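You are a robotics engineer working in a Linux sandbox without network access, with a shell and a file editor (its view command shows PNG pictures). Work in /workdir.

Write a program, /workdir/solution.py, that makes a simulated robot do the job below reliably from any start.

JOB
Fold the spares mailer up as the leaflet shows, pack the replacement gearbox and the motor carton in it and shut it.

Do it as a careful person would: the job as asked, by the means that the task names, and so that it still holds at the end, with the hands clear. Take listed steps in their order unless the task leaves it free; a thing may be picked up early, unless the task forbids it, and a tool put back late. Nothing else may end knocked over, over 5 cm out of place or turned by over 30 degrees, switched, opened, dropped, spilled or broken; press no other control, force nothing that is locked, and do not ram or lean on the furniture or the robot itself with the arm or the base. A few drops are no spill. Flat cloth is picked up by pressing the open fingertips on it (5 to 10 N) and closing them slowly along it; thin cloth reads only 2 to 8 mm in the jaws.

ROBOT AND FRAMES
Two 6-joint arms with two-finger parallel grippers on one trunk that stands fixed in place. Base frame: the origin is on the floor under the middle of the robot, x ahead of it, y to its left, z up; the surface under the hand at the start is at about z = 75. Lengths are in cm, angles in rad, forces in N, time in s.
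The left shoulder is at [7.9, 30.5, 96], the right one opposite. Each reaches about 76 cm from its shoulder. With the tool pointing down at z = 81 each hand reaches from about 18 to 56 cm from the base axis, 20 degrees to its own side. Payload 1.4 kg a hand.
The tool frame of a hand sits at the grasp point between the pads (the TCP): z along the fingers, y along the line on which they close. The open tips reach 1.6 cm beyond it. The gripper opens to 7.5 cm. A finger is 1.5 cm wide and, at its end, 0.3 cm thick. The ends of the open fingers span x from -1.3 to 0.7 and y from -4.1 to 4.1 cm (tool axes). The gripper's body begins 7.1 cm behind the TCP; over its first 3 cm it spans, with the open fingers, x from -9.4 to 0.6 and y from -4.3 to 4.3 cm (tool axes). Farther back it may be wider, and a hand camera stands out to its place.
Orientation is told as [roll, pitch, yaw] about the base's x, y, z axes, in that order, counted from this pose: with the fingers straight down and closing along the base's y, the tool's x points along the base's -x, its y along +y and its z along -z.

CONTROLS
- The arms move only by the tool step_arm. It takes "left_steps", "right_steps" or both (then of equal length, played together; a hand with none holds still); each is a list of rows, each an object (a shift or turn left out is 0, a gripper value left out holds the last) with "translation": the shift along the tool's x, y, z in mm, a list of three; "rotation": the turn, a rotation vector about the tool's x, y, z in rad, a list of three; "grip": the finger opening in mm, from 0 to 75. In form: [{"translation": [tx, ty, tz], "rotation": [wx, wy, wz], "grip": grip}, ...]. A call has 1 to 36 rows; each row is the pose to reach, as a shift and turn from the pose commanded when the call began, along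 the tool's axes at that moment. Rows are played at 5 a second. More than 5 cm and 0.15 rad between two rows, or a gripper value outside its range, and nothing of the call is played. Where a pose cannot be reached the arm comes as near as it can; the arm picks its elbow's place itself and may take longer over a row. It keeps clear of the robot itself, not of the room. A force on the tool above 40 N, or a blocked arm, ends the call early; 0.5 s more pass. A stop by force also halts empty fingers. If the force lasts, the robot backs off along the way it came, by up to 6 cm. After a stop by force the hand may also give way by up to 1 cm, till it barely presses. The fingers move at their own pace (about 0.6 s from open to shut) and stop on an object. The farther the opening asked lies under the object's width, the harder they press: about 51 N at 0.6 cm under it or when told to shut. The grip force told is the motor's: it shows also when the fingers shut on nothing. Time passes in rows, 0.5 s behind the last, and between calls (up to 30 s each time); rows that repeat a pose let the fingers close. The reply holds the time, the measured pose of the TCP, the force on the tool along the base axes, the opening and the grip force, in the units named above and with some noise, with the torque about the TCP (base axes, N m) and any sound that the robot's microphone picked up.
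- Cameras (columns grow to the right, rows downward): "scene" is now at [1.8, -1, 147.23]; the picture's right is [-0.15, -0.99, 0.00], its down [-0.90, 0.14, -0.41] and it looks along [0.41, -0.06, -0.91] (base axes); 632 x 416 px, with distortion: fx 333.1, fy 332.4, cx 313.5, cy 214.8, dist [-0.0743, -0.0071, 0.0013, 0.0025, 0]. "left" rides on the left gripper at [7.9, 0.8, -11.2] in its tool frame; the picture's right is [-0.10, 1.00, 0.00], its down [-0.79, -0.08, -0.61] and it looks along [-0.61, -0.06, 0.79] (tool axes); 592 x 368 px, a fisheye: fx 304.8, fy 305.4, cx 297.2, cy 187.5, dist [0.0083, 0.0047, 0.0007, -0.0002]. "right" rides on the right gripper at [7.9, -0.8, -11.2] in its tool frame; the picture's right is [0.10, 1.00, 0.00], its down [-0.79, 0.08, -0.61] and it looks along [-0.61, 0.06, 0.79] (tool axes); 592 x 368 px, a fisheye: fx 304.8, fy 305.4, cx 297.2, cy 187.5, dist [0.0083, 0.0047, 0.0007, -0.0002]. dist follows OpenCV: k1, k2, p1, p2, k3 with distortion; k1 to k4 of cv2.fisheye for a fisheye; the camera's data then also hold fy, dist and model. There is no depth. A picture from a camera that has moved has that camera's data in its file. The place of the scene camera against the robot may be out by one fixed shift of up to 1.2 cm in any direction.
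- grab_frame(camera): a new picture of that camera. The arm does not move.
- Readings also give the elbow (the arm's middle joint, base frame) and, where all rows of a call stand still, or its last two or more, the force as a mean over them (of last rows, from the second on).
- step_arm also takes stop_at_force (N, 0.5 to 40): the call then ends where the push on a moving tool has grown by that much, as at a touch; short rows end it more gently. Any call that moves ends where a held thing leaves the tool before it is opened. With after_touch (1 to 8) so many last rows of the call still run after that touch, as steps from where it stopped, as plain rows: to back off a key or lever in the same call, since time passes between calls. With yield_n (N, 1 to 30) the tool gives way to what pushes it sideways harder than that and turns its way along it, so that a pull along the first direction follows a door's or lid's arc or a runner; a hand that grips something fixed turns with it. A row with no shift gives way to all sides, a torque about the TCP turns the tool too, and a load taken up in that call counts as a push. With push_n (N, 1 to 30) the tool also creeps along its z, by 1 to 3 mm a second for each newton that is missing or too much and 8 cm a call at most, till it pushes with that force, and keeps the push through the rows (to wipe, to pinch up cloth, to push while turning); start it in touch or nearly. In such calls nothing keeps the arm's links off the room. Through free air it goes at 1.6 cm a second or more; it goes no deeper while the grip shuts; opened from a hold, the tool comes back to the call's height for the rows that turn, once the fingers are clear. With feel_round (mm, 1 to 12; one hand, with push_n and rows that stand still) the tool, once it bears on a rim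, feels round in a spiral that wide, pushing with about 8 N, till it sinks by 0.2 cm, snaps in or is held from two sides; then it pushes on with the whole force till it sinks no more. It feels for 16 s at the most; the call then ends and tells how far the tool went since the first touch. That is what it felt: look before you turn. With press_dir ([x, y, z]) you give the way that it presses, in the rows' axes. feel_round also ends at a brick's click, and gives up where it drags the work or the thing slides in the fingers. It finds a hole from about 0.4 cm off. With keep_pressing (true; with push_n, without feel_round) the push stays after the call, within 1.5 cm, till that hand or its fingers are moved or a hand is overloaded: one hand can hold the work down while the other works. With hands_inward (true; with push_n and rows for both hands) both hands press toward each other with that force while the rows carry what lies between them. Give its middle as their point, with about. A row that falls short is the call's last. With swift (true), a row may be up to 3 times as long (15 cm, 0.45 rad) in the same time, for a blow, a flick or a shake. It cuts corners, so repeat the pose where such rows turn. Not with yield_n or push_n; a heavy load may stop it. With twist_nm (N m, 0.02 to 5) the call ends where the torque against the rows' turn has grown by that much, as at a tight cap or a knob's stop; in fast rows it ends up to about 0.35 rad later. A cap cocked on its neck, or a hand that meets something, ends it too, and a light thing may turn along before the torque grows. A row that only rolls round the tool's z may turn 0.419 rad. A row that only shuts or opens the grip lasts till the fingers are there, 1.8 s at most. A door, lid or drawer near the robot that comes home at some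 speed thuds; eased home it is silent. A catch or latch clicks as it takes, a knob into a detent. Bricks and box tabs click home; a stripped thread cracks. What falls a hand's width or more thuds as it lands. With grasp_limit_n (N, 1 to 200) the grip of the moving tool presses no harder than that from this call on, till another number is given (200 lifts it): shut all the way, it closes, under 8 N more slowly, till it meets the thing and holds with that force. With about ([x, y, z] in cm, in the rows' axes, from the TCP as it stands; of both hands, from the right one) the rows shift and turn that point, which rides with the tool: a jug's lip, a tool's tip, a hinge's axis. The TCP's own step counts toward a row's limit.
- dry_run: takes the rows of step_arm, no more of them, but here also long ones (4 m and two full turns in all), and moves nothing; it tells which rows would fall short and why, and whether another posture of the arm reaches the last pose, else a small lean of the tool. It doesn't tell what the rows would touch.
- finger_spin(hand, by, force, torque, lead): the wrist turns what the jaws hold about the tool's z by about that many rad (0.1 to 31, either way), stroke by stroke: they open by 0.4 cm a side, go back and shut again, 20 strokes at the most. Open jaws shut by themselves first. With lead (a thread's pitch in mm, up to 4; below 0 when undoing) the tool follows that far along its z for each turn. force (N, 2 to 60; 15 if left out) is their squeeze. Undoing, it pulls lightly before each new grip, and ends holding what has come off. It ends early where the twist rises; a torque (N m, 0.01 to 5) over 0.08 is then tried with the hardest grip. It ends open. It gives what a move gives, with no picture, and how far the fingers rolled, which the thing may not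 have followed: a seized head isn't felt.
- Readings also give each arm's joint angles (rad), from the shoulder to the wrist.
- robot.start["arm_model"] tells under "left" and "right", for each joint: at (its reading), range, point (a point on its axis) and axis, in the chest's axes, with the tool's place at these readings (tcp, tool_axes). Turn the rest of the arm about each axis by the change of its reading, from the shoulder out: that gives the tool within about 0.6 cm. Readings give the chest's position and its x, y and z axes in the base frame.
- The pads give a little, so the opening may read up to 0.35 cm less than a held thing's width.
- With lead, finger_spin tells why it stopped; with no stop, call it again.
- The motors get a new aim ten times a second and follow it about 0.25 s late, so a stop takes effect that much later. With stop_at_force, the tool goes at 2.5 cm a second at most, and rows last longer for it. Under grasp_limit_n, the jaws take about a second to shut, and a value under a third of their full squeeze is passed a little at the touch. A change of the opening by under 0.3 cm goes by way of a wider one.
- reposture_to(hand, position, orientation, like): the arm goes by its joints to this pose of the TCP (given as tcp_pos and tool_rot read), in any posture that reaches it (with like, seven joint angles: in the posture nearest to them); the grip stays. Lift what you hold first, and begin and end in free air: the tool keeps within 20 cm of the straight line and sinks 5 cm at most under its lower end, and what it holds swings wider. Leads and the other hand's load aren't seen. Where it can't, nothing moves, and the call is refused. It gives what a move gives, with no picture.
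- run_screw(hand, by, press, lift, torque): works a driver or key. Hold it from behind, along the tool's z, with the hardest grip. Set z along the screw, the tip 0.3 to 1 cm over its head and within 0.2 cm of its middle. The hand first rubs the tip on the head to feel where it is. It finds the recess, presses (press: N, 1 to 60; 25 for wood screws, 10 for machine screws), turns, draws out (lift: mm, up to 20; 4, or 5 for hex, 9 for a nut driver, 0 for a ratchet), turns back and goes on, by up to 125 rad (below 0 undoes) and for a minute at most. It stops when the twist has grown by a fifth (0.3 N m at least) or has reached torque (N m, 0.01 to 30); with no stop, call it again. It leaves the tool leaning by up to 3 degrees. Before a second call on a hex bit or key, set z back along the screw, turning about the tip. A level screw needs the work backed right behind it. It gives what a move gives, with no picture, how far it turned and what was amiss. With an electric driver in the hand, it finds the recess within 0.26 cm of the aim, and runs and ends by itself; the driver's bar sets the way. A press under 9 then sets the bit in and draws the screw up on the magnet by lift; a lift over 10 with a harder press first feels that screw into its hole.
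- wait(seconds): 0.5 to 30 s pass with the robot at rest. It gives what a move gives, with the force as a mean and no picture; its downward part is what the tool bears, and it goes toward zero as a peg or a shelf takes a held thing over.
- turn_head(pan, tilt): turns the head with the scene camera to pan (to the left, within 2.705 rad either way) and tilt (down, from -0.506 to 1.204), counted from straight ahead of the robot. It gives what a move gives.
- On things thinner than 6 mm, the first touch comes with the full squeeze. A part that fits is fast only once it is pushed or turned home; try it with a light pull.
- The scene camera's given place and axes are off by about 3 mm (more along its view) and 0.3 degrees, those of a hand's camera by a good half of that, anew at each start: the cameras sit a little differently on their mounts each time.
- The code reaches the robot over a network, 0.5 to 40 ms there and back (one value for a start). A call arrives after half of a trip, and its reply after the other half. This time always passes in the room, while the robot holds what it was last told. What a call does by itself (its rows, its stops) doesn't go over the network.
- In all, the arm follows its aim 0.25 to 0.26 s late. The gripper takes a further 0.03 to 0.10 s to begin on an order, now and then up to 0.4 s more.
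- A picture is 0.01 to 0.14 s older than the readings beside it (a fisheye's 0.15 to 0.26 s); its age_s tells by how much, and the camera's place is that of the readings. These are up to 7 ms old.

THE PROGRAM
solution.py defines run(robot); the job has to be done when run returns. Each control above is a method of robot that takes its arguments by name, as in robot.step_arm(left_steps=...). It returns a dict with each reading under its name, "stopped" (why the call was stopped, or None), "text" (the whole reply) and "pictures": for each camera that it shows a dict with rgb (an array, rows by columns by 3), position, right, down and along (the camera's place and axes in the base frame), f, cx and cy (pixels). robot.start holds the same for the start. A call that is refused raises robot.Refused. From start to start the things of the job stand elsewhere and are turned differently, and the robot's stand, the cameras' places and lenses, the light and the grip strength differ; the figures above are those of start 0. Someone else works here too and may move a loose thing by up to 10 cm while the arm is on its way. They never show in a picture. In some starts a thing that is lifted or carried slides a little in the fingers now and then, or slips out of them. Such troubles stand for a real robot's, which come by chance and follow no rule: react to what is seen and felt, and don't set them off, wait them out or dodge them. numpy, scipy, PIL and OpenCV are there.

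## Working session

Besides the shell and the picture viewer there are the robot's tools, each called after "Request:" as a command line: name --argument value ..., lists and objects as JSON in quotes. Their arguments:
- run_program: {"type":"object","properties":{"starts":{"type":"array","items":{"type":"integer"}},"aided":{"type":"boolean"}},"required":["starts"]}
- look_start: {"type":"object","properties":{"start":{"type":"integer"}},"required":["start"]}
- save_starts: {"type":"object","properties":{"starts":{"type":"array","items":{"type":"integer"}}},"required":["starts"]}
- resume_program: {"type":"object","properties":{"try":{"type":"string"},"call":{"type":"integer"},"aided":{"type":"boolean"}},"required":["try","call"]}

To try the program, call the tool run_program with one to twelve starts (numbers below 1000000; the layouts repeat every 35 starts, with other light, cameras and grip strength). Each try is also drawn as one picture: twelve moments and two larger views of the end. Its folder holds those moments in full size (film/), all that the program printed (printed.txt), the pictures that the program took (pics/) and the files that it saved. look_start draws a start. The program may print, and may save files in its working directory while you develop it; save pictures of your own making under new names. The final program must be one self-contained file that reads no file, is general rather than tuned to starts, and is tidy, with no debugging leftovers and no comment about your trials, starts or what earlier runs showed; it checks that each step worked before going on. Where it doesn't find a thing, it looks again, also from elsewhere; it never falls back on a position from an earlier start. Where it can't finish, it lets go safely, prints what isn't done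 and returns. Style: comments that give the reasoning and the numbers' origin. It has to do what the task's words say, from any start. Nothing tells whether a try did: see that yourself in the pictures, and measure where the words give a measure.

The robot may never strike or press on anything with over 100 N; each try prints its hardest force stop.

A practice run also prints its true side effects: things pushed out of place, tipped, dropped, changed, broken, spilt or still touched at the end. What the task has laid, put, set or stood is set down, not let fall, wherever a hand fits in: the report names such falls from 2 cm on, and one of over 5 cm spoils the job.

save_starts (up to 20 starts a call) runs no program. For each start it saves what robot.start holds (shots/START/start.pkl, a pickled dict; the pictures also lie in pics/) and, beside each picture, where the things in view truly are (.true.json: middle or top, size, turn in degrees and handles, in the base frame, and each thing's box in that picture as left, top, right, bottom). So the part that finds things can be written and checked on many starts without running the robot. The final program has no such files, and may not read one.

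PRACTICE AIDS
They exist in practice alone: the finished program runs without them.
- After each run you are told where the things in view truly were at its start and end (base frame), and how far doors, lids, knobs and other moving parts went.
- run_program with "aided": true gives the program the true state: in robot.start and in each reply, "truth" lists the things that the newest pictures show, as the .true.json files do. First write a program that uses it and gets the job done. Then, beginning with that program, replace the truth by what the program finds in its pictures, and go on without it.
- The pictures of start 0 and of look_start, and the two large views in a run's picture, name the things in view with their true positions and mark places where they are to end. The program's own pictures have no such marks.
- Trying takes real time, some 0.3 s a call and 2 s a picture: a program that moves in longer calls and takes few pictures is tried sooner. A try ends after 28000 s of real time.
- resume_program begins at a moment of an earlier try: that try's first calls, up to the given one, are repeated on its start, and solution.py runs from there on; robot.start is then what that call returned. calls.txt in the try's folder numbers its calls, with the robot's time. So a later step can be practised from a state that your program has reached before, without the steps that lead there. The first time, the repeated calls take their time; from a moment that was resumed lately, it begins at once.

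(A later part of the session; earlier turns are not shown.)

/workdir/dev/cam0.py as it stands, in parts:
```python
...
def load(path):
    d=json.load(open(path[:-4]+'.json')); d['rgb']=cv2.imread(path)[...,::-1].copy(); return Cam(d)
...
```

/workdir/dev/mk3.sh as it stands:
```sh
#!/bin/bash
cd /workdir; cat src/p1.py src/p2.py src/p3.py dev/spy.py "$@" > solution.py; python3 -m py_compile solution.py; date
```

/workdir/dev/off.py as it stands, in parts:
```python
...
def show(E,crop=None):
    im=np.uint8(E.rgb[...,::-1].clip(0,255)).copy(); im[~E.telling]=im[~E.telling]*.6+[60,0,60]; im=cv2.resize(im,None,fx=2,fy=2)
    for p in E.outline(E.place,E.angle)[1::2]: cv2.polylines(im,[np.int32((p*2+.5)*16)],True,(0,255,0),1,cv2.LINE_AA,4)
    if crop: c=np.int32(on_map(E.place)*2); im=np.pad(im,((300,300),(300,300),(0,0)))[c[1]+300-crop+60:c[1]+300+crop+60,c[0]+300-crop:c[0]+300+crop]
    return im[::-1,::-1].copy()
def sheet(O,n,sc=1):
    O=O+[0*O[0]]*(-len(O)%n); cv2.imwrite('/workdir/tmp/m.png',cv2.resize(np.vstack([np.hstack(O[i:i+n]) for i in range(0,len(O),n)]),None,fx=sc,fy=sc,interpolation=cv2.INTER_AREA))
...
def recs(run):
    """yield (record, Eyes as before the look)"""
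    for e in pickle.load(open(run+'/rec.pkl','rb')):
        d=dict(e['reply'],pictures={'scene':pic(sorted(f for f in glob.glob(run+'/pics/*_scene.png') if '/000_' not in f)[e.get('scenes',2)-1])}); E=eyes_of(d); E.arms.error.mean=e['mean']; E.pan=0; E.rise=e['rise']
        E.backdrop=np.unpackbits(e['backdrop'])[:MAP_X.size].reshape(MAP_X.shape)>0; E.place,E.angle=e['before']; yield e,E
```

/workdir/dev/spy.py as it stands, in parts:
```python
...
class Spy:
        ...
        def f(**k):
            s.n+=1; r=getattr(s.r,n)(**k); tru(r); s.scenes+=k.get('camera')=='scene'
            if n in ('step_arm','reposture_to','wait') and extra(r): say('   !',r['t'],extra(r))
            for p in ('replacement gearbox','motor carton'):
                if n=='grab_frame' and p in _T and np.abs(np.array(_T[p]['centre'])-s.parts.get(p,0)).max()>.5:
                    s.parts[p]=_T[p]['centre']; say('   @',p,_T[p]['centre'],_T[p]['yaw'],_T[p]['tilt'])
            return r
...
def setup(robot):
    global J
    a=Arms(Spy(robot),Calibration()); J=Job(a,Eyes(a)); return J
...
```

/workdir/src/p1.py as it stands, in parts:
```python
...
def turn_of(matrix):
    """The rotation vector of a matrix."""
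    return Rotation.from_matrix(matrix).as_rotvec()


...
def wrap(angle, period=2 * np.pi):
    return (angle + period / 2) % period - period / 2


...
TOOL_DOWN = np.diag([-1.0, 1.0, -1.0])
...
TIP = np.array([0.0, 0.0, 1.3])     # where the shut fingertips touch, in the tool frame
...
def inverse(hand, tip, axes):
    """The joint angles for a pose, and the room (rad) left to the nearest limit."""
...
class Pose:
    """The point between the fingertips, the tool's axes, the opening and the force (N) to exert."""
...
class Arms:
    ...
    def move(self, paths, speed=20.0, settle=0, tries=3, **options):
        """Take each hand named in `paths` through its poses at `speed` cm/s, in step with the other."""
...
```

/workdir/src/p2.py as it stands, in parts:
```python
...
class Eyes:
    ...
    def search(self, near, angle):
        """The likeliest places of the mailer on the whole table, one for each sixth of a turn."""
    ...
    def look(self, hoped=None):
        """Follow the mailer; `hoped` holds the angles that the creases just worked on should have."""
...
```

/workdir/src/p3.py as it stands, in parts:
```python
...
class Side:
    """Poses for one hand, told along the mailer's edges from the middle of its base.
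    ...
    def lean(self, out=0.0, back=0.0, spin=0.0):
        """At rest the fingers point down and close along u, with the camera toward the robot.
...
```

```bash
cd /workdir; cat > dev/l.sh <<'E'
#!/bin/bash
# l.sh RUNDIR-suffix from to : filtered log between sim times
cd /workdir; cat runs/$1/log.txt | sed 's/array//g; s/^#\([0-9]\)/\1/' | dev/f.sh 400 | awk -v a=$2 -v b=$3 '/^[0-9]/{t=$1+0} t>=a&&t<=b' | grep -v "^#rim\|^ *\(File\|~\|raise\|try\|Traceback\)\|^$" | cut -c1-${4:-170}
E
chmod +x dev/l.sh; dev/l.sh 051_start23 16.2 99 330|tail -6; echo; dev/l.sh 051_start18 113 199 330 | head -5; echo; dev/l.sh 051_start10 311 399 330 | head -5; echo; dev/l.sh 051_start14 118 150
```

```text
21.9 over gearbox [22.8 17. 1.1] [22. 15. 1.2] lean 33: L 32. 15.1 7.3 F 0 0 -1 w6.50 | 
   ! 23.8 ["left hand out of reach, approached as far as the arm can: row 7 (row 7: the arm would meet the robot's body; short by 0.4 cm and 0.0 rad)"]
 self.pick(name, place, box)
    self.move({hand: [grasp.backed(4), grasp.raised(1.8 * abs(grasp.axes[2, 1]))]}, 10)
    self._play({hand: poses[first:first + 36] for hand, poses in rows.items()}, tries, options)
<run_path>.Failed: a move was cut short

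114.3 over: L 11.9 2.4 3.2 F -1 0 -2 R 13.1 2.2 3. F 0 1 0 | 
   ! 115.8 ["left hand out of reach, approached as far as the arm can: row 5 (row 5: the arm would meet the robot's body; short by 0.3 cm and 0.017 rad)"]
flap": 3, "back wall": 3}); need(F=120)
    self.move({hold: self.press(h(12, 2.5, 0.4, 25, 10), 4)}); note('tilt')
    self._play({hand: poses[first:first + 36] for hand, poses in rows.items()}, tries, options)

311.4 ear: | 
313.7 out: L 15. -0.9 1.8 F 1 1 2 | lbe=81
   ! 314.8 ["left hand out of reach, approached as far as the arm can: row 3 (row 3: the arm would meet the robot's body; short by 1.2 cm and 0.017 rad)"]
-35, 3.3), w.lean(*leans[0][2:])), Pose(crease.at(10, 3.2), w.lean(*leans[0][2:]))]})
    self._play({hand: poses[first:first + 36] for hand, poses in rows.items()}, tries, options)

118.2 crank 43 4.6 5.0: R 8. 2.4 3.2 F -4 0 3 | F=43 B=0
119.1 crank 59 4.4 4.5: R 6.9 2.4 3.8 F -4 1 3 | F=57
120.2 crank 77 4.4 3.8: R 5.6 2.5 4.3 F -4 1 2 | F=77
121.3 crank 95 4.3 3.6: R 4.3 2.5 4.3 F -4 0 0 | F=97
122.2 crank 113 4.2 3.6: R 3. 2.5 3.9 F -4 0 -1 | F=117
123.1 crank 130 4.2 6.1: R 2. 2.5 3.2 F -5 0 -4 | F=135
124.1 crank 135 4.1 13.2: R 1.7 2.5 2.9 F -9 -1 -9 | F=140 lfe=-8 rfe=-8
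124.1 140: | 
125.2 hold: R 1.8 2.5 2.7 F -5 0 -13 | F=142 lfe=-14 rfe=-14
125.2 look 95 cost 2 at [42.8  0.4] 5 err [0.3 0.8] -0.1 F:142 LID:12 lfe:-14 rfe:-14
129.6 under: L 18.2 1.9 1.7 F -1 0 0 | F=144 B=4 LID=26 T=3
129.6 crank 7 13.7 -0.3: | 
130.7 crank 26 12.8 1.2: L 16.2 1.9 5.6 F 0 0 1 | B=13 LID=31
131.6 crank 42 11.9 3.0: L 13.5 1.8 8. F -4 0 0 | B=25 LID=35 T=0
132.5 crank 63 12.1 2.3: L 10.2 2. 10.8 F -2 0 1 | B=47 LID=32 lfe=-16 rfe=-16
133.4 crank 83 12.1 1.6: L 6.1 2. 12. F -2 0 0 | B=68
134.4 crank 89 12.1 2.3: L 4.8 2. 12.1 F -2 0 -1 | B=75 LID=30
134.4 108: | 
137.5 back: L 9.6 1.4 2.6 F -6 0 -5 R 2.5 2.4 2.5 F -8 0 -14 | M 42.9 -1.3 3 F=146 LID=98 T=-30 lfe=-22 rfe=-22 B=0
137.5 crank 28 5.5 -1.9: | 
138.8 crank 64 6.1 1.9: L 7.4 1.4 5.4 F -4 0 -3 | B=34 LID=95
139.7 crank 88 6.7 3.8: L 4.9 1.5 6.7 F -4 0 -4 | B=59 LID=90
140.6 crank 109 7.3 6.3: L 2.3 1.5 6.9 F -5 -1 -4 | B=77 LID=88 T=-38 lfe=-24 rfe=-24
141.6 crank 126 8.8 5.4: L -0.5 2. 7.1 F -2 0 -6 | B=69 LID=100 T=-40
141.6 110: | 
141.6 look 108 cost 24 at [43.2 -0.6] 3 err [0.2 2.3] 4.7 F:147 B:69 LID:100 T:-40 lfe:-24 rfe:-24
144.2 F back: L 0.2 3.3 6.3 F 0 0 -2 R 3.9 2.5 4.4 F 0 1 0 | M 42.8 -0.3 3 F=93 B=64 LID=112 T=-30 lfe=-10 rfe=-10
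144.2 look 110 cost 6 at [43.1  0.4] 3 err [0.2 0.8] 0.5 F:93 B:64 LID:112 T:-30 lfe:-10 rfe:-10
144.2 crank 131 8.3 1.3: L -0.8 3.3 6.3 F 0 0 -2 R 4.9 2.5 4.4 F 0 1 0 | 
145.5 crank 146 8.1 8.4: L -2.1 2.3 4.5 F -4 -1 -8 | F=91 B=69 LID=120 T=-49
146.5 crank 149 7.8 10.4: L -2. 2.3 4. F -4 -1 -10 | LID=122 T=-58
146.5 150: | 
147.6 hold: L -1.5 2.5 2.3 F -3 2 -10 | F=89 LID=134 T=-78
```

```bash
cd /workdir; for s in 3 30 10 14; do grep -A2 " 108:" runs/051_start$s/log.txt | cut -c1-190; done; python3 - <<'E'
import pickle,glob,cv2,numpy as np
R=pickle.load(open('runs/051_start14/rec.pkl','rb')); P=sorted(f for f in glob.glob('runs/051_start14/pics/*_scene.png') if '/000_' not in f)
O=[cv2.resize(cv2.imread(P[e['scenes']-1])[90:330,170:450],None,fx=2,fy=2) for e in R if 125<e['reply']['t']<143]
cv2.imwrite('tmp/m.png',np.hstack(O))
E
awk '$2>133 && $2<139' runs/051_start14/calls.txt; ls runs/051_start14/film
```

```text
148.2 108: L[ 4.6  1.8 11.9]F[-0.9  0.4  0.4]w0.00 R[2.  2.7 2.6]F[ -5.    0.3 -12.6]w0.00 | M[42.2, 0.5, 75.1] -5.0 tilt0 F=144 B=76 LID=31 lfe=-15 rfe=-15
151.4 back: L[9.3 2.1 1.1]F[-0.6  0.2 -0.6]w0.00 R[2.  2.7 2.6]F[ -4.8   0.3 -12.3]w0.00 | M[42.2, 0.5, 75.1] -5.0 tilt0 F=144 B=32 LID=16 lfe=-15 rfe=-15
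#151.4   crank 13 4.8 -0.5: L[9.3 2.1 1.1]F[-0.6  0.2 -0.6]w0.00 R[2.  2.7 2.6]F[ -4.8   0.3 -12.3]w0.00 | M[42.2, 0.5, 75.1] -5.0 tilt0 F=144 B=32 LID=16 lfe=-15 rfe=-15
119.8 108: L[ 4.7  2.  12. ]F[-0.8 -0.2 -0.6]w0.00 R[1.4 2.9 2.7]F[ -3.2   0.4 -11.7]w0.00 | M[40.7, 0.0, 75.1] -6.0 tilt0 F=143 B=73 LID=35 lfe=-13 rfe=-13
122.8 back: L[9.3 2.  1. ]F[-2.  -1.7  0.1]w0.00 R[1.4 2.9 2.7]F[ -3.2   0.4 -11.7]w0.00 | M[40.7, 0.0, 75.1] -6.0 tilt0 F=143 B=31 LID=17 lfe=-13 rfe=-13
#122.8   crank 12 4.8 0.5: L[9.3 2.  1. ]F[-2.  -1.7  0.1]w0.00 R[1.4 2.9 2.7]F[ -3.2   0.4 -11.7]w0.00 | M[40.7, 0.0, 75.1] -6.0 tilt0 F=143 B=31 LID=17 lfe=-13 rfe=-13
112.2 108: L[2.  2.7 2.5]F[ -4.2   0.1 -12. ]w0.00 R[ 4.8  1.9 12. ]F[-1.8  0.3 -0.7]w0.00 | M[40.1, -0.8, 75.1] -177.0 tilt0 F=143 B=74 LID=33 lfe=-14 rfe=-14
115.3 back: L[2.  2.8 2.5]F[ -4.1   0.1 -12. ]w0.00 R[9.3 1.9 1.3]F[-1.3 -0.7 -0.3]w0.00 | M[40.1, -0.8, 75.1] -177.0 tilt0 F=143 B=31 LID=17 lfe=-15 rfe=-15
#115.3   crank 16 4.8 0.1: L[2.  2.8 2.5]F[ -4.1   0.1 -12. ]w0.00 R[9.3 1.9 1.3]F[-1.3 -0.7 -0.3]w0.00 | M[40.1, -0.8, 75.1] -177.0 tilt0 F=143 B=31 LID=17 lfe=-15 rfe=-15
134.4 108: L[ 4.8  2.  12.1]F[-2.3  0.1 -0.8]w0.00 R[1.8 2.6 2.6]F[ -4.8   0.4 -12.3]w0.00 | M[42.5, -0.3, 75.1] 5.0 tilt0 F=144 B=75 LID=30 lfe=-16 rfe=-16
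137.5 back: L[9.6 1.4 2.6]F[-5.8 -0.1 -5.2]w0.00 R[2.5 2.4 2.5]F[ -7.5   0.1 -14. ]w0.00 | M[42.9, -1.3, 75.1] 3.0 tilt0 F=146 LID=98 T=-30 lfe=-22 rfe=-22
#137.5   crank 28 5.5 -1.9: L[9.6 1.4 2.6]F[-5.8 -0.1 -5.2]w0.00 R[2.5 2.4 2.5]F[ -7.5   0.1 -14. ]w0.00 | M[42.9, -1.3, 75.1] 3.0 tilt0 F=146 LID=98 T=-30 lfe=-22 rfe=-22
100 133.4 s step_arm
101 134.4 s step_arm
102 136.4 s step_arm
103 137.5 s step_arm
104 138.8 s step_arm
00_0s.png
01_15s.png
02_16s.png
03_31s.png
04_44s.png
05_50s.png
06_71s.png
07_88s.png
08_111s.png
09_125s.png
10_144s.png
11_173s.png
```

View /workdir/tmp/m.png

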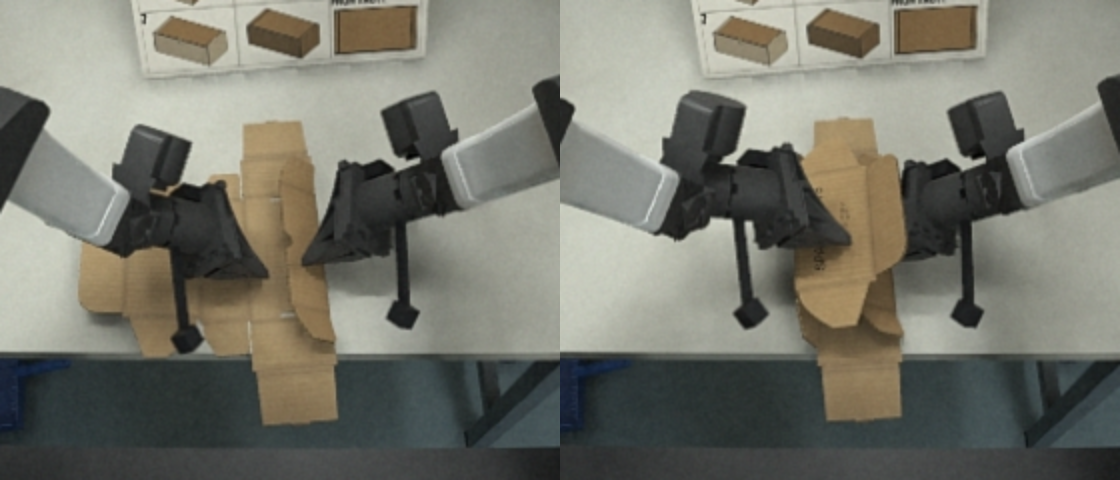

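```bash
cd /workdir; cat > dev/e23.py <<'E'
def run(robot):
    J=setup(robot); A=J.arms; rng=np.random.default_rng(0); out=[]
    J.move({'left':Pose([38,18,84],TOOL_DOWN),'right':Pose([30,-45,96],TOOL_DOWN)}); o=A.sent['left']
    while len(out)<330:
        y,z=rng.uniform(0,35),75+rng.choice([0,1,2,4,7]); ou,b,sp=rng.uniform(-25,62),rng.uniform(-30,48),rng.choice([rng.uniform(-30,40),rng.uniform(-100,170)]); g=rng.choice([0,0,6.5])
        ax=Side('left',[0,0,0]).lean(ou,b,sp); xs=np.r_[40,np.arange(36.5,12,-.7)][:36]; P=[Pose([x,y,z],ax,g) for x in xs]
        ok=[inverse('left',p.tip,p.axes)[1]>.05 for p in P]; n=(ok+[False]).index(False)
        if n<15: continue
        rows=[{"translation":(10*(o.axes.T@(p.tip-p.axes@TIP-o.tip)+TIP)).tolist(),"rotation":turn_of(o.axes.T@p.axes).tolist(),"grip":10*float(g)} for p in P[:n]]
        try: t=robot.dry_run(left_steps=rows)['text']
        except robot.Refused as e: t=str(e)
        out.append((xs[:n],y,z,ax,g,t))
    pickle.dump(out,open('dry.pkl','wb'))
E
dev/mk3.sh dev/e23.py
```

```text
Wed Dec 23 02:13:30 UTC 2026
```

Request:
run_program --starts '[10]' --aided true

```text
start 10: the program ran to its end; ended at 7 s after 331 calls; force stops 0; side effects: none; picture: runs/052_start10/film.png
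truly, at the start (base frame, cm): spares mailer middle [47.6, 2.3, 75.1], turned -95.0 degrees; replacement gearbox middle [57.2, 41.5, 76.0], turned -157.0 degrees; spares mailer inside top [48.0, 2.3, 75.3], turned -95.0 degrees; motor carton middle [62.4, -22.6, 76.0], turned 107.0 degrees; packing box middle [3.0, 73.0, 79.0], turned 3.0 degrees; spares mailer right inner wall middle [45.9, -15.9, 75.1], turned to -0.0 degrees (shut 90.0, open 0.0); packing box lid middle [2.5, 82.0, 89.0], turned to 105.0 degrees (shut 0.0, open 120.0); spares mailer left inner wall middle [49.3, 20.5, 75.1], turned to -0.0 degrees (shut 90.0, open 0.0); spares mailer right wall top middle [46.2, -12.7, 75.1], turned to -0.0 degrees (shut 90.0, open 0.0); spares mailer left front ear middle [41.2, 13.5, 75.1], turned to -0.0 degrees (shut 90.0, open 0.0)
truly, at the end (base frame, cm): spares mailer middle [47.6, 2.3, 75.1], turned -95.0 degrees; replacement gearbox middle [57.2, 41.5, 76.0], turned -157.0 degrees; spares mailer inside top [48.0, 2.3, 75.3], turned -95.0 degrees; motor carton middle [62.4, -22.6, 76.0], turned 107.0 degrees; spares mailer left front ear middle [41.2, 13.5, 75.1], turned to -0.0 degrees (shut 90.0, open 0.0); spares mailer left wall top middle [49.0, 17.4, 75.1], turned to -0.0 degrees (shut 90.0, open 0.0); spares mailer left inner wall middle [49.3, 20.5, 75.1], turned to -0.0 degrees (shut 90.0, open 0.0); spares mailer left outer wall middle [48.7, 14.1, 75.1], turned to -0.0 degrees (shut 90.0, open 0.0); spares mailer front wall middle [40.0, 3.0, 75.1], turned to 0.0 degrees (shut 90.0, open 0.0); spares mailer left back ear middle [56.0, 12.1, 75.1], turned to 0.0 degrees (shut 90.0, open 0.0); spares mailer back wall middle [55.2, 1.6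, 75.1], turned to -0.0 degrees (shut 90.0, open 0.0); spares mailer right front ear middle [39.2, -7.4, 75.1], turned to -0.0 degrees (shut 90.0, open 0.0); spares mailer left lid wing middle [63.4, 10.7, 75.1], turned to 0.0 degrees (shut 90.0, open 0.0); spares mailer right outer wall middle [46.5, -9.4, 75.1], turned to -0.0 degrees (shut 90.0, open 0.0); spares mailer lid middle [62.6, 0.9, 75.1], turned to -0.0 degrees (shut 90.0, open 0.0); spares mailer right back ear middle [54.0, -8.8, 75.1], turned to 0.0 degrees (shut 90.0, open 0.0)
truly, parts that move: spares mailer right inner wall turns from 90 (shut) to 0 (open) degrees: -0 at the start, -0 to -0 on the way, -0 at the end; packing box lid turns from 0 (shut) to 120 (open) degrees: 105 at the start, 105 to 105 on the way, 105 at the end; spares mailer left inner wall turns from 90 (shut) to 0 (open) degrees: -0 at the start, -0 to -0 on the way, -0 at the end; spares mailer right wall top turns from 90 (shut) to 0 (open) degrees: -0 at the start, -0 to -0 on the way, -0 at the end; spares mailer left front ear turns from 90 (shut) to 0 (open) degrees: -0 at the start, -0 to -0 on the way, -0 at the end; spares mailer left wall top turns from 90 (shut) to 0 (open) degrees: -0 at the start, -0 to -0 on the way, -0 at the end; spares mailer left outer wall turns from 90 (shut) to 0 (open) degrees: -0 at the start, -0 to -0 on the way, -0 at the end; spares mailer front wall turns from 90 (shut) to 0 (open) degrees: 0 at the start, 0 to 0 on the way, 0 at the end
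```

```bash
cd /workdir; python3 -c "
import pickle
D=pickle.load(open('runs/052_start10/dry.pkl','rb'))
for d in D[:3]: print(d[-1][:330])"
```

```text
left hand would fall short: row 8, 9, 10, 11, 12, 13, 14, 15, 16, 17, 18, 19, 20, 21, 22, 23, 24, 25, 26, 27, 28, 29, 30, 31, 32, 33, 34, 35, 36 (row 8: the arm would meet the robot's body; short by 0.4 cm and 0.0 rad; no clear posture reaches the last pose from here)
left hand would fall short: row 22, 23, 24, 25, 26, 27, 28, 29, 30, 31, 32, 33, 34, 35, 36 (row 22: the arm would meet the robot's body; short by 0.6 cm and 0.0 rad; no clear posture reaches the last pose from here)
left hand would fall short: row 28, 29, 30, 31, 32, 33, 34, 35, 36 (row 28: the arm would meet the robot's body; short by 0.9 cm and 0.0 rad; no clear posture reaches the last pose from here)
```

```bash
cd /workdir; cat > tmp/a.py <<'E'
exec(open('dev/off.py').read())
from scipy.optimize import least_squares
D=[]
for xs,y,z,ax,g,t in pickle.load(open('runs/052_start10/dry.pkl','rb')):
    m=re.search(r"fall short: row (\d+).*robot's body",t)
    if m and int(m[1])>2: D.append((xs[int(m[1])-1]+.35,y,z,ax,g))
print(len(D)); X=np.array([d[0] for d in D]); Z=np.array([d[2] for d in D]); AX=np.array([d[3] for d in D]); G=np.array([d[4] for d in D])
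def pts(g): return np.array([(8.6,.8,-12),(-8,3.5,-8.5),(-8,-3.5,-8.5),(-.5,3.5,-8.5),(-.5,-3.5,-8.5),(-6.5,g/2+1,-5),(-6.5,-g/2-1,-5),(0,g/2+1,-5),(0,-g/2-1,-5),(4,.8,-11)])
K=np.array([0,1,1,1,1,2,2,2,2,3]); P=np.array([(pts(g)-TIP)@a.T for g,a in zip(G,AX)])
def lim(v,full=False):
    r=v[2:][K]; dz=(Z[:,None]+P[...,2]-v[1]).clip(0); L=np.where(dz<r,v[0]+np.sqrt((r*r-dz*dz).clip(0)),v[0]-4*(dz-r))-P[...,0]
    return L if full else L.max(1)
s=least_squares(lambda v:lim(v)-X,[16,85,3.5,2,2,2],loss='soft_l1',f_scale=.3); r=lim(s.x)-X; w=K[lim(s.x,1).argmax(1)]
print(s.x,np.percentile(r,[0,2,10,50,90,98,100]))
for k in range(4): print(k,(w==k).sum(),np.percentile(r[w==k],[0,5,50,95,100]) if (w==k).any() else '')
E
python3 tmp/a.py
```

```text
319
[14.93 84.95  2.65  2.47  3.12  1.  ] [-5.24 -2.85 -1.41 -0.02  1.78  3.7   6.59]
0 160 [-3.47 -0.67 -0.12  2.88  6.59]
1 39 [-2.54 -1.87  0.18  1.08  1.4 ]
2 120 [-5.24 -2.45  0.32  2.25  4.39]
3 0 
```

```bash
cd /workdir; cat >> tmp/a.py <<'E'
def cloud(g):
    L=lambda a,b,n=5:np.linspace(a,b,n); o=[]; k=[]
    def add(p,i): o.extend(p); k.extend([i]*len(p))
    add([(8.5,.8,-12)],0)
    for s in (1,-1):
        add(L((-9.4,4.3*s,-7.5),(.6,4.3*s,-7.5)),1); add(L((-9.4,4.3*s,-10),(.6,4.3*s,-10)),1)
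        add(L((-7.5,(g/2+2.1)*s,-5.2),(0,g/2*s,1.3)),2); add(L((.7,(g/2+2.1)*s,-5.2),(.7,g/2*s,1.3)),2)
    add(L((0,.8,-9.5),(7,.8,-12)),3); add(L((-4.4,0,-11),(-4.4,0,-19)),4)
    return np.array(o),np.array(k)
K=cloud(0)[1]; P=np.array([(cloud(g)[0]-TIP)@a.T for g,a in zip(G,AX)])
def lim(v,full=False):
    r=v[3:][K]; z=Z[:,None]+P[...,2]; dz=np.maximum(z-v[1],v[2]-z).clip(0); L=np.where(dz<r,v[0]+np.sqrt((r*r-dz*dz).clip(0)),v[0]-8*(dz-r))-P[...,0]
    return L if full else L.max(1)
for z0 in (70,78,80):
  s=least_squares(lambda v:lim(v)-X,[15,85,z0,2.8,1.5,1.5,2,4],loss='cauchy',f_scale=.4); r=lim(s.x)-X; w=K[lim(s.x,1).argmax(1)]
  print(s.x,np.percentile(r,[0,2,10,50,90,98,100]))
for k in range(5): print(k,(w==k).sum(),np.percentile(r[w==k],[0,5,50,95,100]) if (w==k).any() else '')
c=np.c_[X+P[:,0,0],Z+P[:,0,2]][w==0]; c=c[c[:,1].argsort()]; print(np.round(c[::5],1).tolist())
E
python3 tmp/a.py | tail -9
```

```text
[  15.08   85.01   14.44    2.71    0.9     0.81 -109.26    3.87] [-6.5  -3.41 -0.88  0.01  1.36  3.35  6.74]
[14.99 84.94 80.4   2.8   0.97  1.22 -5.88  3.98] [-6.18 -3.09 -0.62  0.01  1.2   3.6   6.73]
[  14.99   84.94   80.4     2.8     0.97    1.22 -115.91    3.98] [-6.18 -3.09 -0.62  0.01  1.2   3.6   6.73]
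0 149 [-1.28 -0.48  0.    2.3   6.73]
1 47 [-4.16 -1.02  0.07  0.94  1.5 ]
2 117 [-6.18 -3.07 -0.01  2.33  3.72]
3 0 
4 6 [-0.21 -0.19  0.05  2.67  3.34]
[[15.1, 77.6], [17.7, 79.5], [17.8, 80.5], [17.4, 80.8], [17.8, 81.2], [17.5, 81.5], [18.0, 82.1], [16.7, 82.6], [17.7, 82.9], [17.8, 83.2], [17.8, 83.6], [17.8, 83.8], [17.7, 84.0], [17.8, 84.5], [17.4, 84.8], [18.0, 85.1], [17.7, 85.2], [17.5, 85.5], [17.3, 85.8], [17.8, 86.0], [17.7, 86.3], [10.6, 86.5], [16.8, 86.9], [16.6, 87.2], [16.4, 87.3], [16.0, 87.4], [16.4, 87.6], [11.6, 87.7], [11.5, 87.9], [10.8, 88.3]]
```

```bash
cd /workdir; cat >> tmp/a.py <<'E'
def B(g): return np.array([(8.5,.8,-12)]+[(x,s*y,z) for s in (1,-1) for x,y,z in ((-7.8,3,-8.5),(-1,3,-8.5),(-6,g/2+1,-5.5),(-1,g/2+.7,-4.5))])
for nm,gg in (('row',G),('0',0*G),('7.5',0*G+7.5)):
    Q=np.array([(B(g)-TIP)@a.T for g,a in zip(gg,AX)]); L=np.where(Z[:,None]+Q[...,2]<88,18.1-Q[...,0],16).max(1); r=L-X
    print(nm,[np.percentile(r[G==g],[0,2,10,50,90]) for g in (0,6.5)])
E
python3 tmp/a.py | tail -3
```

```text
row [array([-5.24, -3.26, -1.01,  0.28,  1.61]), array([-5.27, -3.08, -1.09,  0.46,  2.52])]
0 [array([-5.24, -3.26, -1.01,  0.28,  1.61]), array([-4.93, -3.63, -1.31,  0.32,  1.38])]
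7.5 [array([-4.87, -2.85, -0.8 ,  0.52,  2.54]), array([-5.31, -3.  , -1.11,  0.5 ,  2.9 ])]
```

```bash
cd /workdir; for s in 3 30; do grep " look " runs/051_start$s/log.txt | awk '$1>88' | sed 's/ at \[.*\] .* err/ err/; s/look [0-9]* cost//' | sed -E 's/ [A-Za-z]+:-?[0-9]+( |$)/ /g; s/ [A-Za-z]+:-?[0-9]+( |$)/ /g; s/ +/ /g'; done
```

```text
104.8 2 err [-0.8 0. ] 0.6 
138.8 2 err [-0.8 0.1] -0.0 rfe:-14
158.2 2 err [-0.8 -0. ] 0.5 
161.0 2 err [-0.8 -0. ] 0.5 rfe:-3
190.0 1 err [-0.7 0.1] 0.9 rbe:-12
199.4 17 err [-0.6 0.1] 0.3 
208.1 3 err [-0.7 -0. ] -0.1 
251.2 5 err [-0.6 -0.2] 0.7 
281.6 5 err [-0.9 -0.2] 0.4 lt:82 
307.8 2 err [-0.6 -0. ] 0.6 
317.4 4 err [-0.6 0.1] 0.5 
359.0 7 err [-0.7 0. ] 0.7 
392.2 6 err [-0.6 0. ] 0.5 ri:103
399.7 5 err [-0.6 -0. ] 0.9 
425.4 77 err [-1.9 -0.4] 0.7 
433.9 1 err [-0.6 0. ] 0.2 
456.7 1 err [-0.6 -0. ] 0.9 
477.2 16 err [-0.8 -0. ] 0.8 
483.9 5 err [-0.9 0.1] 0.4 
510.2 2 err [-0.9 0.1] 0.6 
515.6 11 err [-0.6 -0. ] 0.9 
521.2 18 err [-0.6 -0.1] -0.1 
532.8 4 err [-0.6 0.6] 2.0 
576.7 1 err [-0.6 -0.1] 0.3 
110.6 2 err [-0.6 0.7] -0.4 rfe:-14
129.3 2 err [-0.6 0.7] -0.4 
132.1 2 err [-0.7 0.7] -0.6 rfe:-1
169.2 3 err [-0.8 0.8] 0.1 lbe:-10 
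178.6 24 err [-0.5 0.8] -0.9 
187.2 4 err [-0.6 0.7] -0.0 
231.0 7 err [-0.5 0.6] -0.4 
266.1 9 err [-0.7 0.6] 0.6 lo:90 
292.0 4 err [-0.5 0.7] -0.3 
301.3 14 err [-0.5 0.8] 0.4 
343.5 14 err [-0.5 0.7] 0.5 
375.4 17 err [-0.5 0.7] -0.6 ri:102
382.8 20 err [-0.6 0.7] -0.6 
408.5 15 err [-0.5 0.7] -0.4 
416.1 1 err [-0.5 0.7] 0.1 
437.9 1 err [-0.6 0.7] -0.2 
457.9 22 err [-0.6 0.7] -0.3 
464.5 7 err [-0.6 0.7] 0.1 
490.2 5 err [-0.8 0.8] -0.0 
496.2 15 err [-0.6 0.7] 0.8 
501.7 20 err [-0.6 0.6] -1.0 
513.2 1 err [-0.6 0.8] -0.5 
557.4 7 err [-0.5 1. ] 0.3 T:86
```

```bash
cd /workdir; cat > dev/track.py <<'E'
"""track.py RUN.. : chained offline tracking against the truth; SHOW=times"""
import os
exec(open('/workdir/dev/off.py').read())
SH=eval(re.search(r'SH=(\{.*\})',open('/workdir/dev/spy.py').read())[1]); O=[]; show_t=[float(x) for x in os.environ.get('SHOW','').split()]
for run in sys.argv[1:]:
    ang=None; off=np.zeros(3); out=[]; last={}
    for e,E in recs('/workdir/runs/'+run):
        p,an=e['true']
        if max(map(abs,an.values()))<3: E.look(); off=(E.place-p)*[1,1,0]; continue
        if ang: E.angle=ang
        t=time.time(); E.look(*e['args'][0]); ang=E.angle; d=E.place-p-off; d[2]=np.degrees(wrap(d[2])); T=e['reply']['t']
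        er={k:v-an[k] for k,v in ang.items()}
        out.append(f"{T:.0f}:c{E.cost:.0f}"+(f" {np.round(d,1)}" if max(abs(d*[1,1,.2]))>.3 else '')+''.join(f" {SH[k]}{ang[k]:.0f}({an[k]:.0f})" for k,v in er.items() if abs(v)>(5 if SH[k].isupper() else 12) and abs(v-last.get(k,0))>2)); last=er
        if any(abs(T-x)<.6 for x in show_t): O.append(show(E,200))
    print(run,'; '.join(out))
if O: sheet(O,min(4,len(O)))
E
time SHOW="199.4 425.4 477.2 532.8 178.6 382.8 501.7 557.4" python3 dev/track.py 051_start3 051_start30 051_start10
```

```text
Traceback (most recent call last):
  File "/workdir/dev/track.py", line 13, in <module>
    out.append(f"{T:.0f}:c{E.cost:.0f}"+(f" {np.round(d,1)}" if max(abs(d*[1,1,.2]))>.3 else '')+''.join(f" {SH[k]}{ang[k]:.0f}({an[k]:.0f})" for k,v in er.items() if abs(v)>(5 if SH[k].isupper() else 12) and abs(v-last.get(k,0))>2)); last=er
                                                                                                 ~~~~~~~^^^^^^^^^^^^^^^^^^^^^^^^^^^^^^^^^^^^^^^^^^^^^^^^^^^^^^^^^^^^^^^^^^^^^^^^^^^^^^^^^^^^^^^^^^^^^^^^^^^^^^^^^^^^^^^^^^^^^^^^^^^^^^^^
  File "/workdir/dev/track.py", line 13, in <genexpr>
    out.append(f"{T:.0f}:c{E.cost:.0f}"+(f" {np.round(d,1)}" if max(abs(d*[1,1,.2]))>.3 else '')+''.join(f" {SH[k]}{ang[k]:.0f}({an[k]:.0f})" for k,v in er.items() if abs(v)>(5 if SH[k].isupper() else 12) and abs(v-last.get(k,0))>2)); last=er
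                                                                                                                                                                                    ~~^^^
KeyError: 'base'

real	0m1.663s
user	0m1.751s
sys	0m0.094s
```

View /workdir/tmp/m.png

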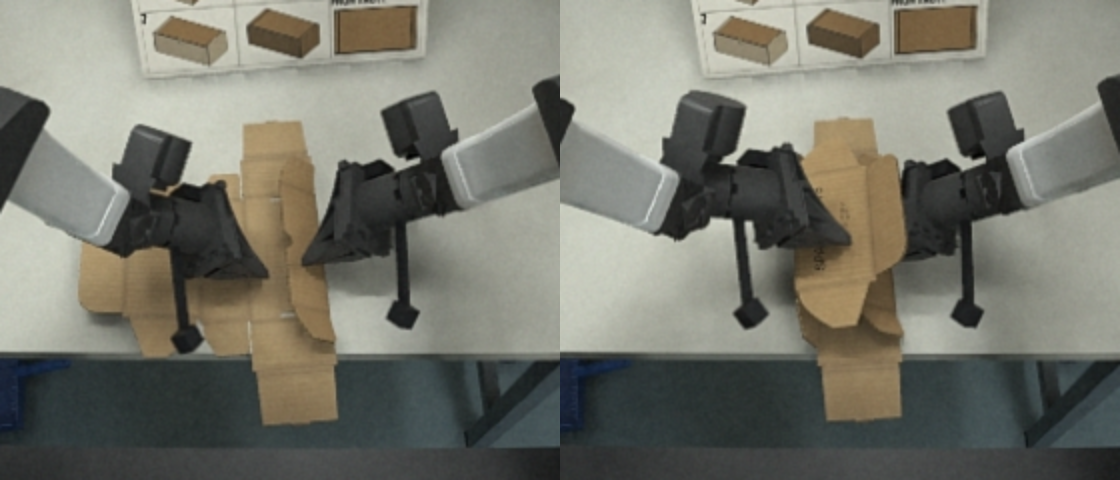

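```bash
cd /workdir; sed -i "s/er={k:v-an\[k\] for k,v in ang.items()}/er={k:v-an[k] for k,v in ang.items() if k in SH}/; s/if ang: E.angle=ang/E.angle=ang or dict.fromkeys(PANELS,0.0)/" dev/track.py; time SHOW="199.4 425.4 477.2 532.8 178.6 382.8 501.7 557.4" python3 dev/track.py 051_start3 051_start30 051_start10
```

```text
051_start3 139:c2 F135(142) lfe0(-14) rfe0(-14); 158:c2 F135(144) B124(131) LID11(1); 161:c1 F135(109); 190:c2 rbe0(-12); 199:c15; 208:c3; 251:c5; 282:c4; 308:c2 lw95(159); 317:c4; 359:c7; 392:c6; 400:c5; 425:c76 [-1.2 -0.5  0.3] B74(80) rw94(167); 434:c4; 457:c1; 477:c16; 484:c5; 510:c1 T54(44); 516:c11 [0.1 0.3 2.3]; 521:c21 T50(44); 533:c3 [0.1 0.6 1.7] B85(91) LID38(32); 577:c1
051_start30 111:c2 F135(142) lfe0(-14) rfe0(-14); 129:c2 B123(130) LID12(1); 132:c1 F135(101); 169:c5 rbe0(-22); 179:c23; 187:c5; 231:c6; 266:c8; 292:c4 lw93(154); 301:c14; 344:c14; 375:c16; 383:c20; 408:c15 rw98(160); 416:c1; 438:c1; 458:c22; 464:c7; 490:c6 T53(44); 496:c14 [-0.1  0.3  2.6]; 502:c23; 513:c1; 557:c5
051_start10 103:c3 F135(142) lfe0(-15) rfe0(-15); 122:c2 LID12(4); 125:c2 F135(108); 162:c3 lbe0(-13); 172:c16; 181:c14; 221:c25; 256:c20; 282:c13 rw94(154); 292:c6
real	0m20.464s
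user	0m24.525s
sys	0m0.501s
```

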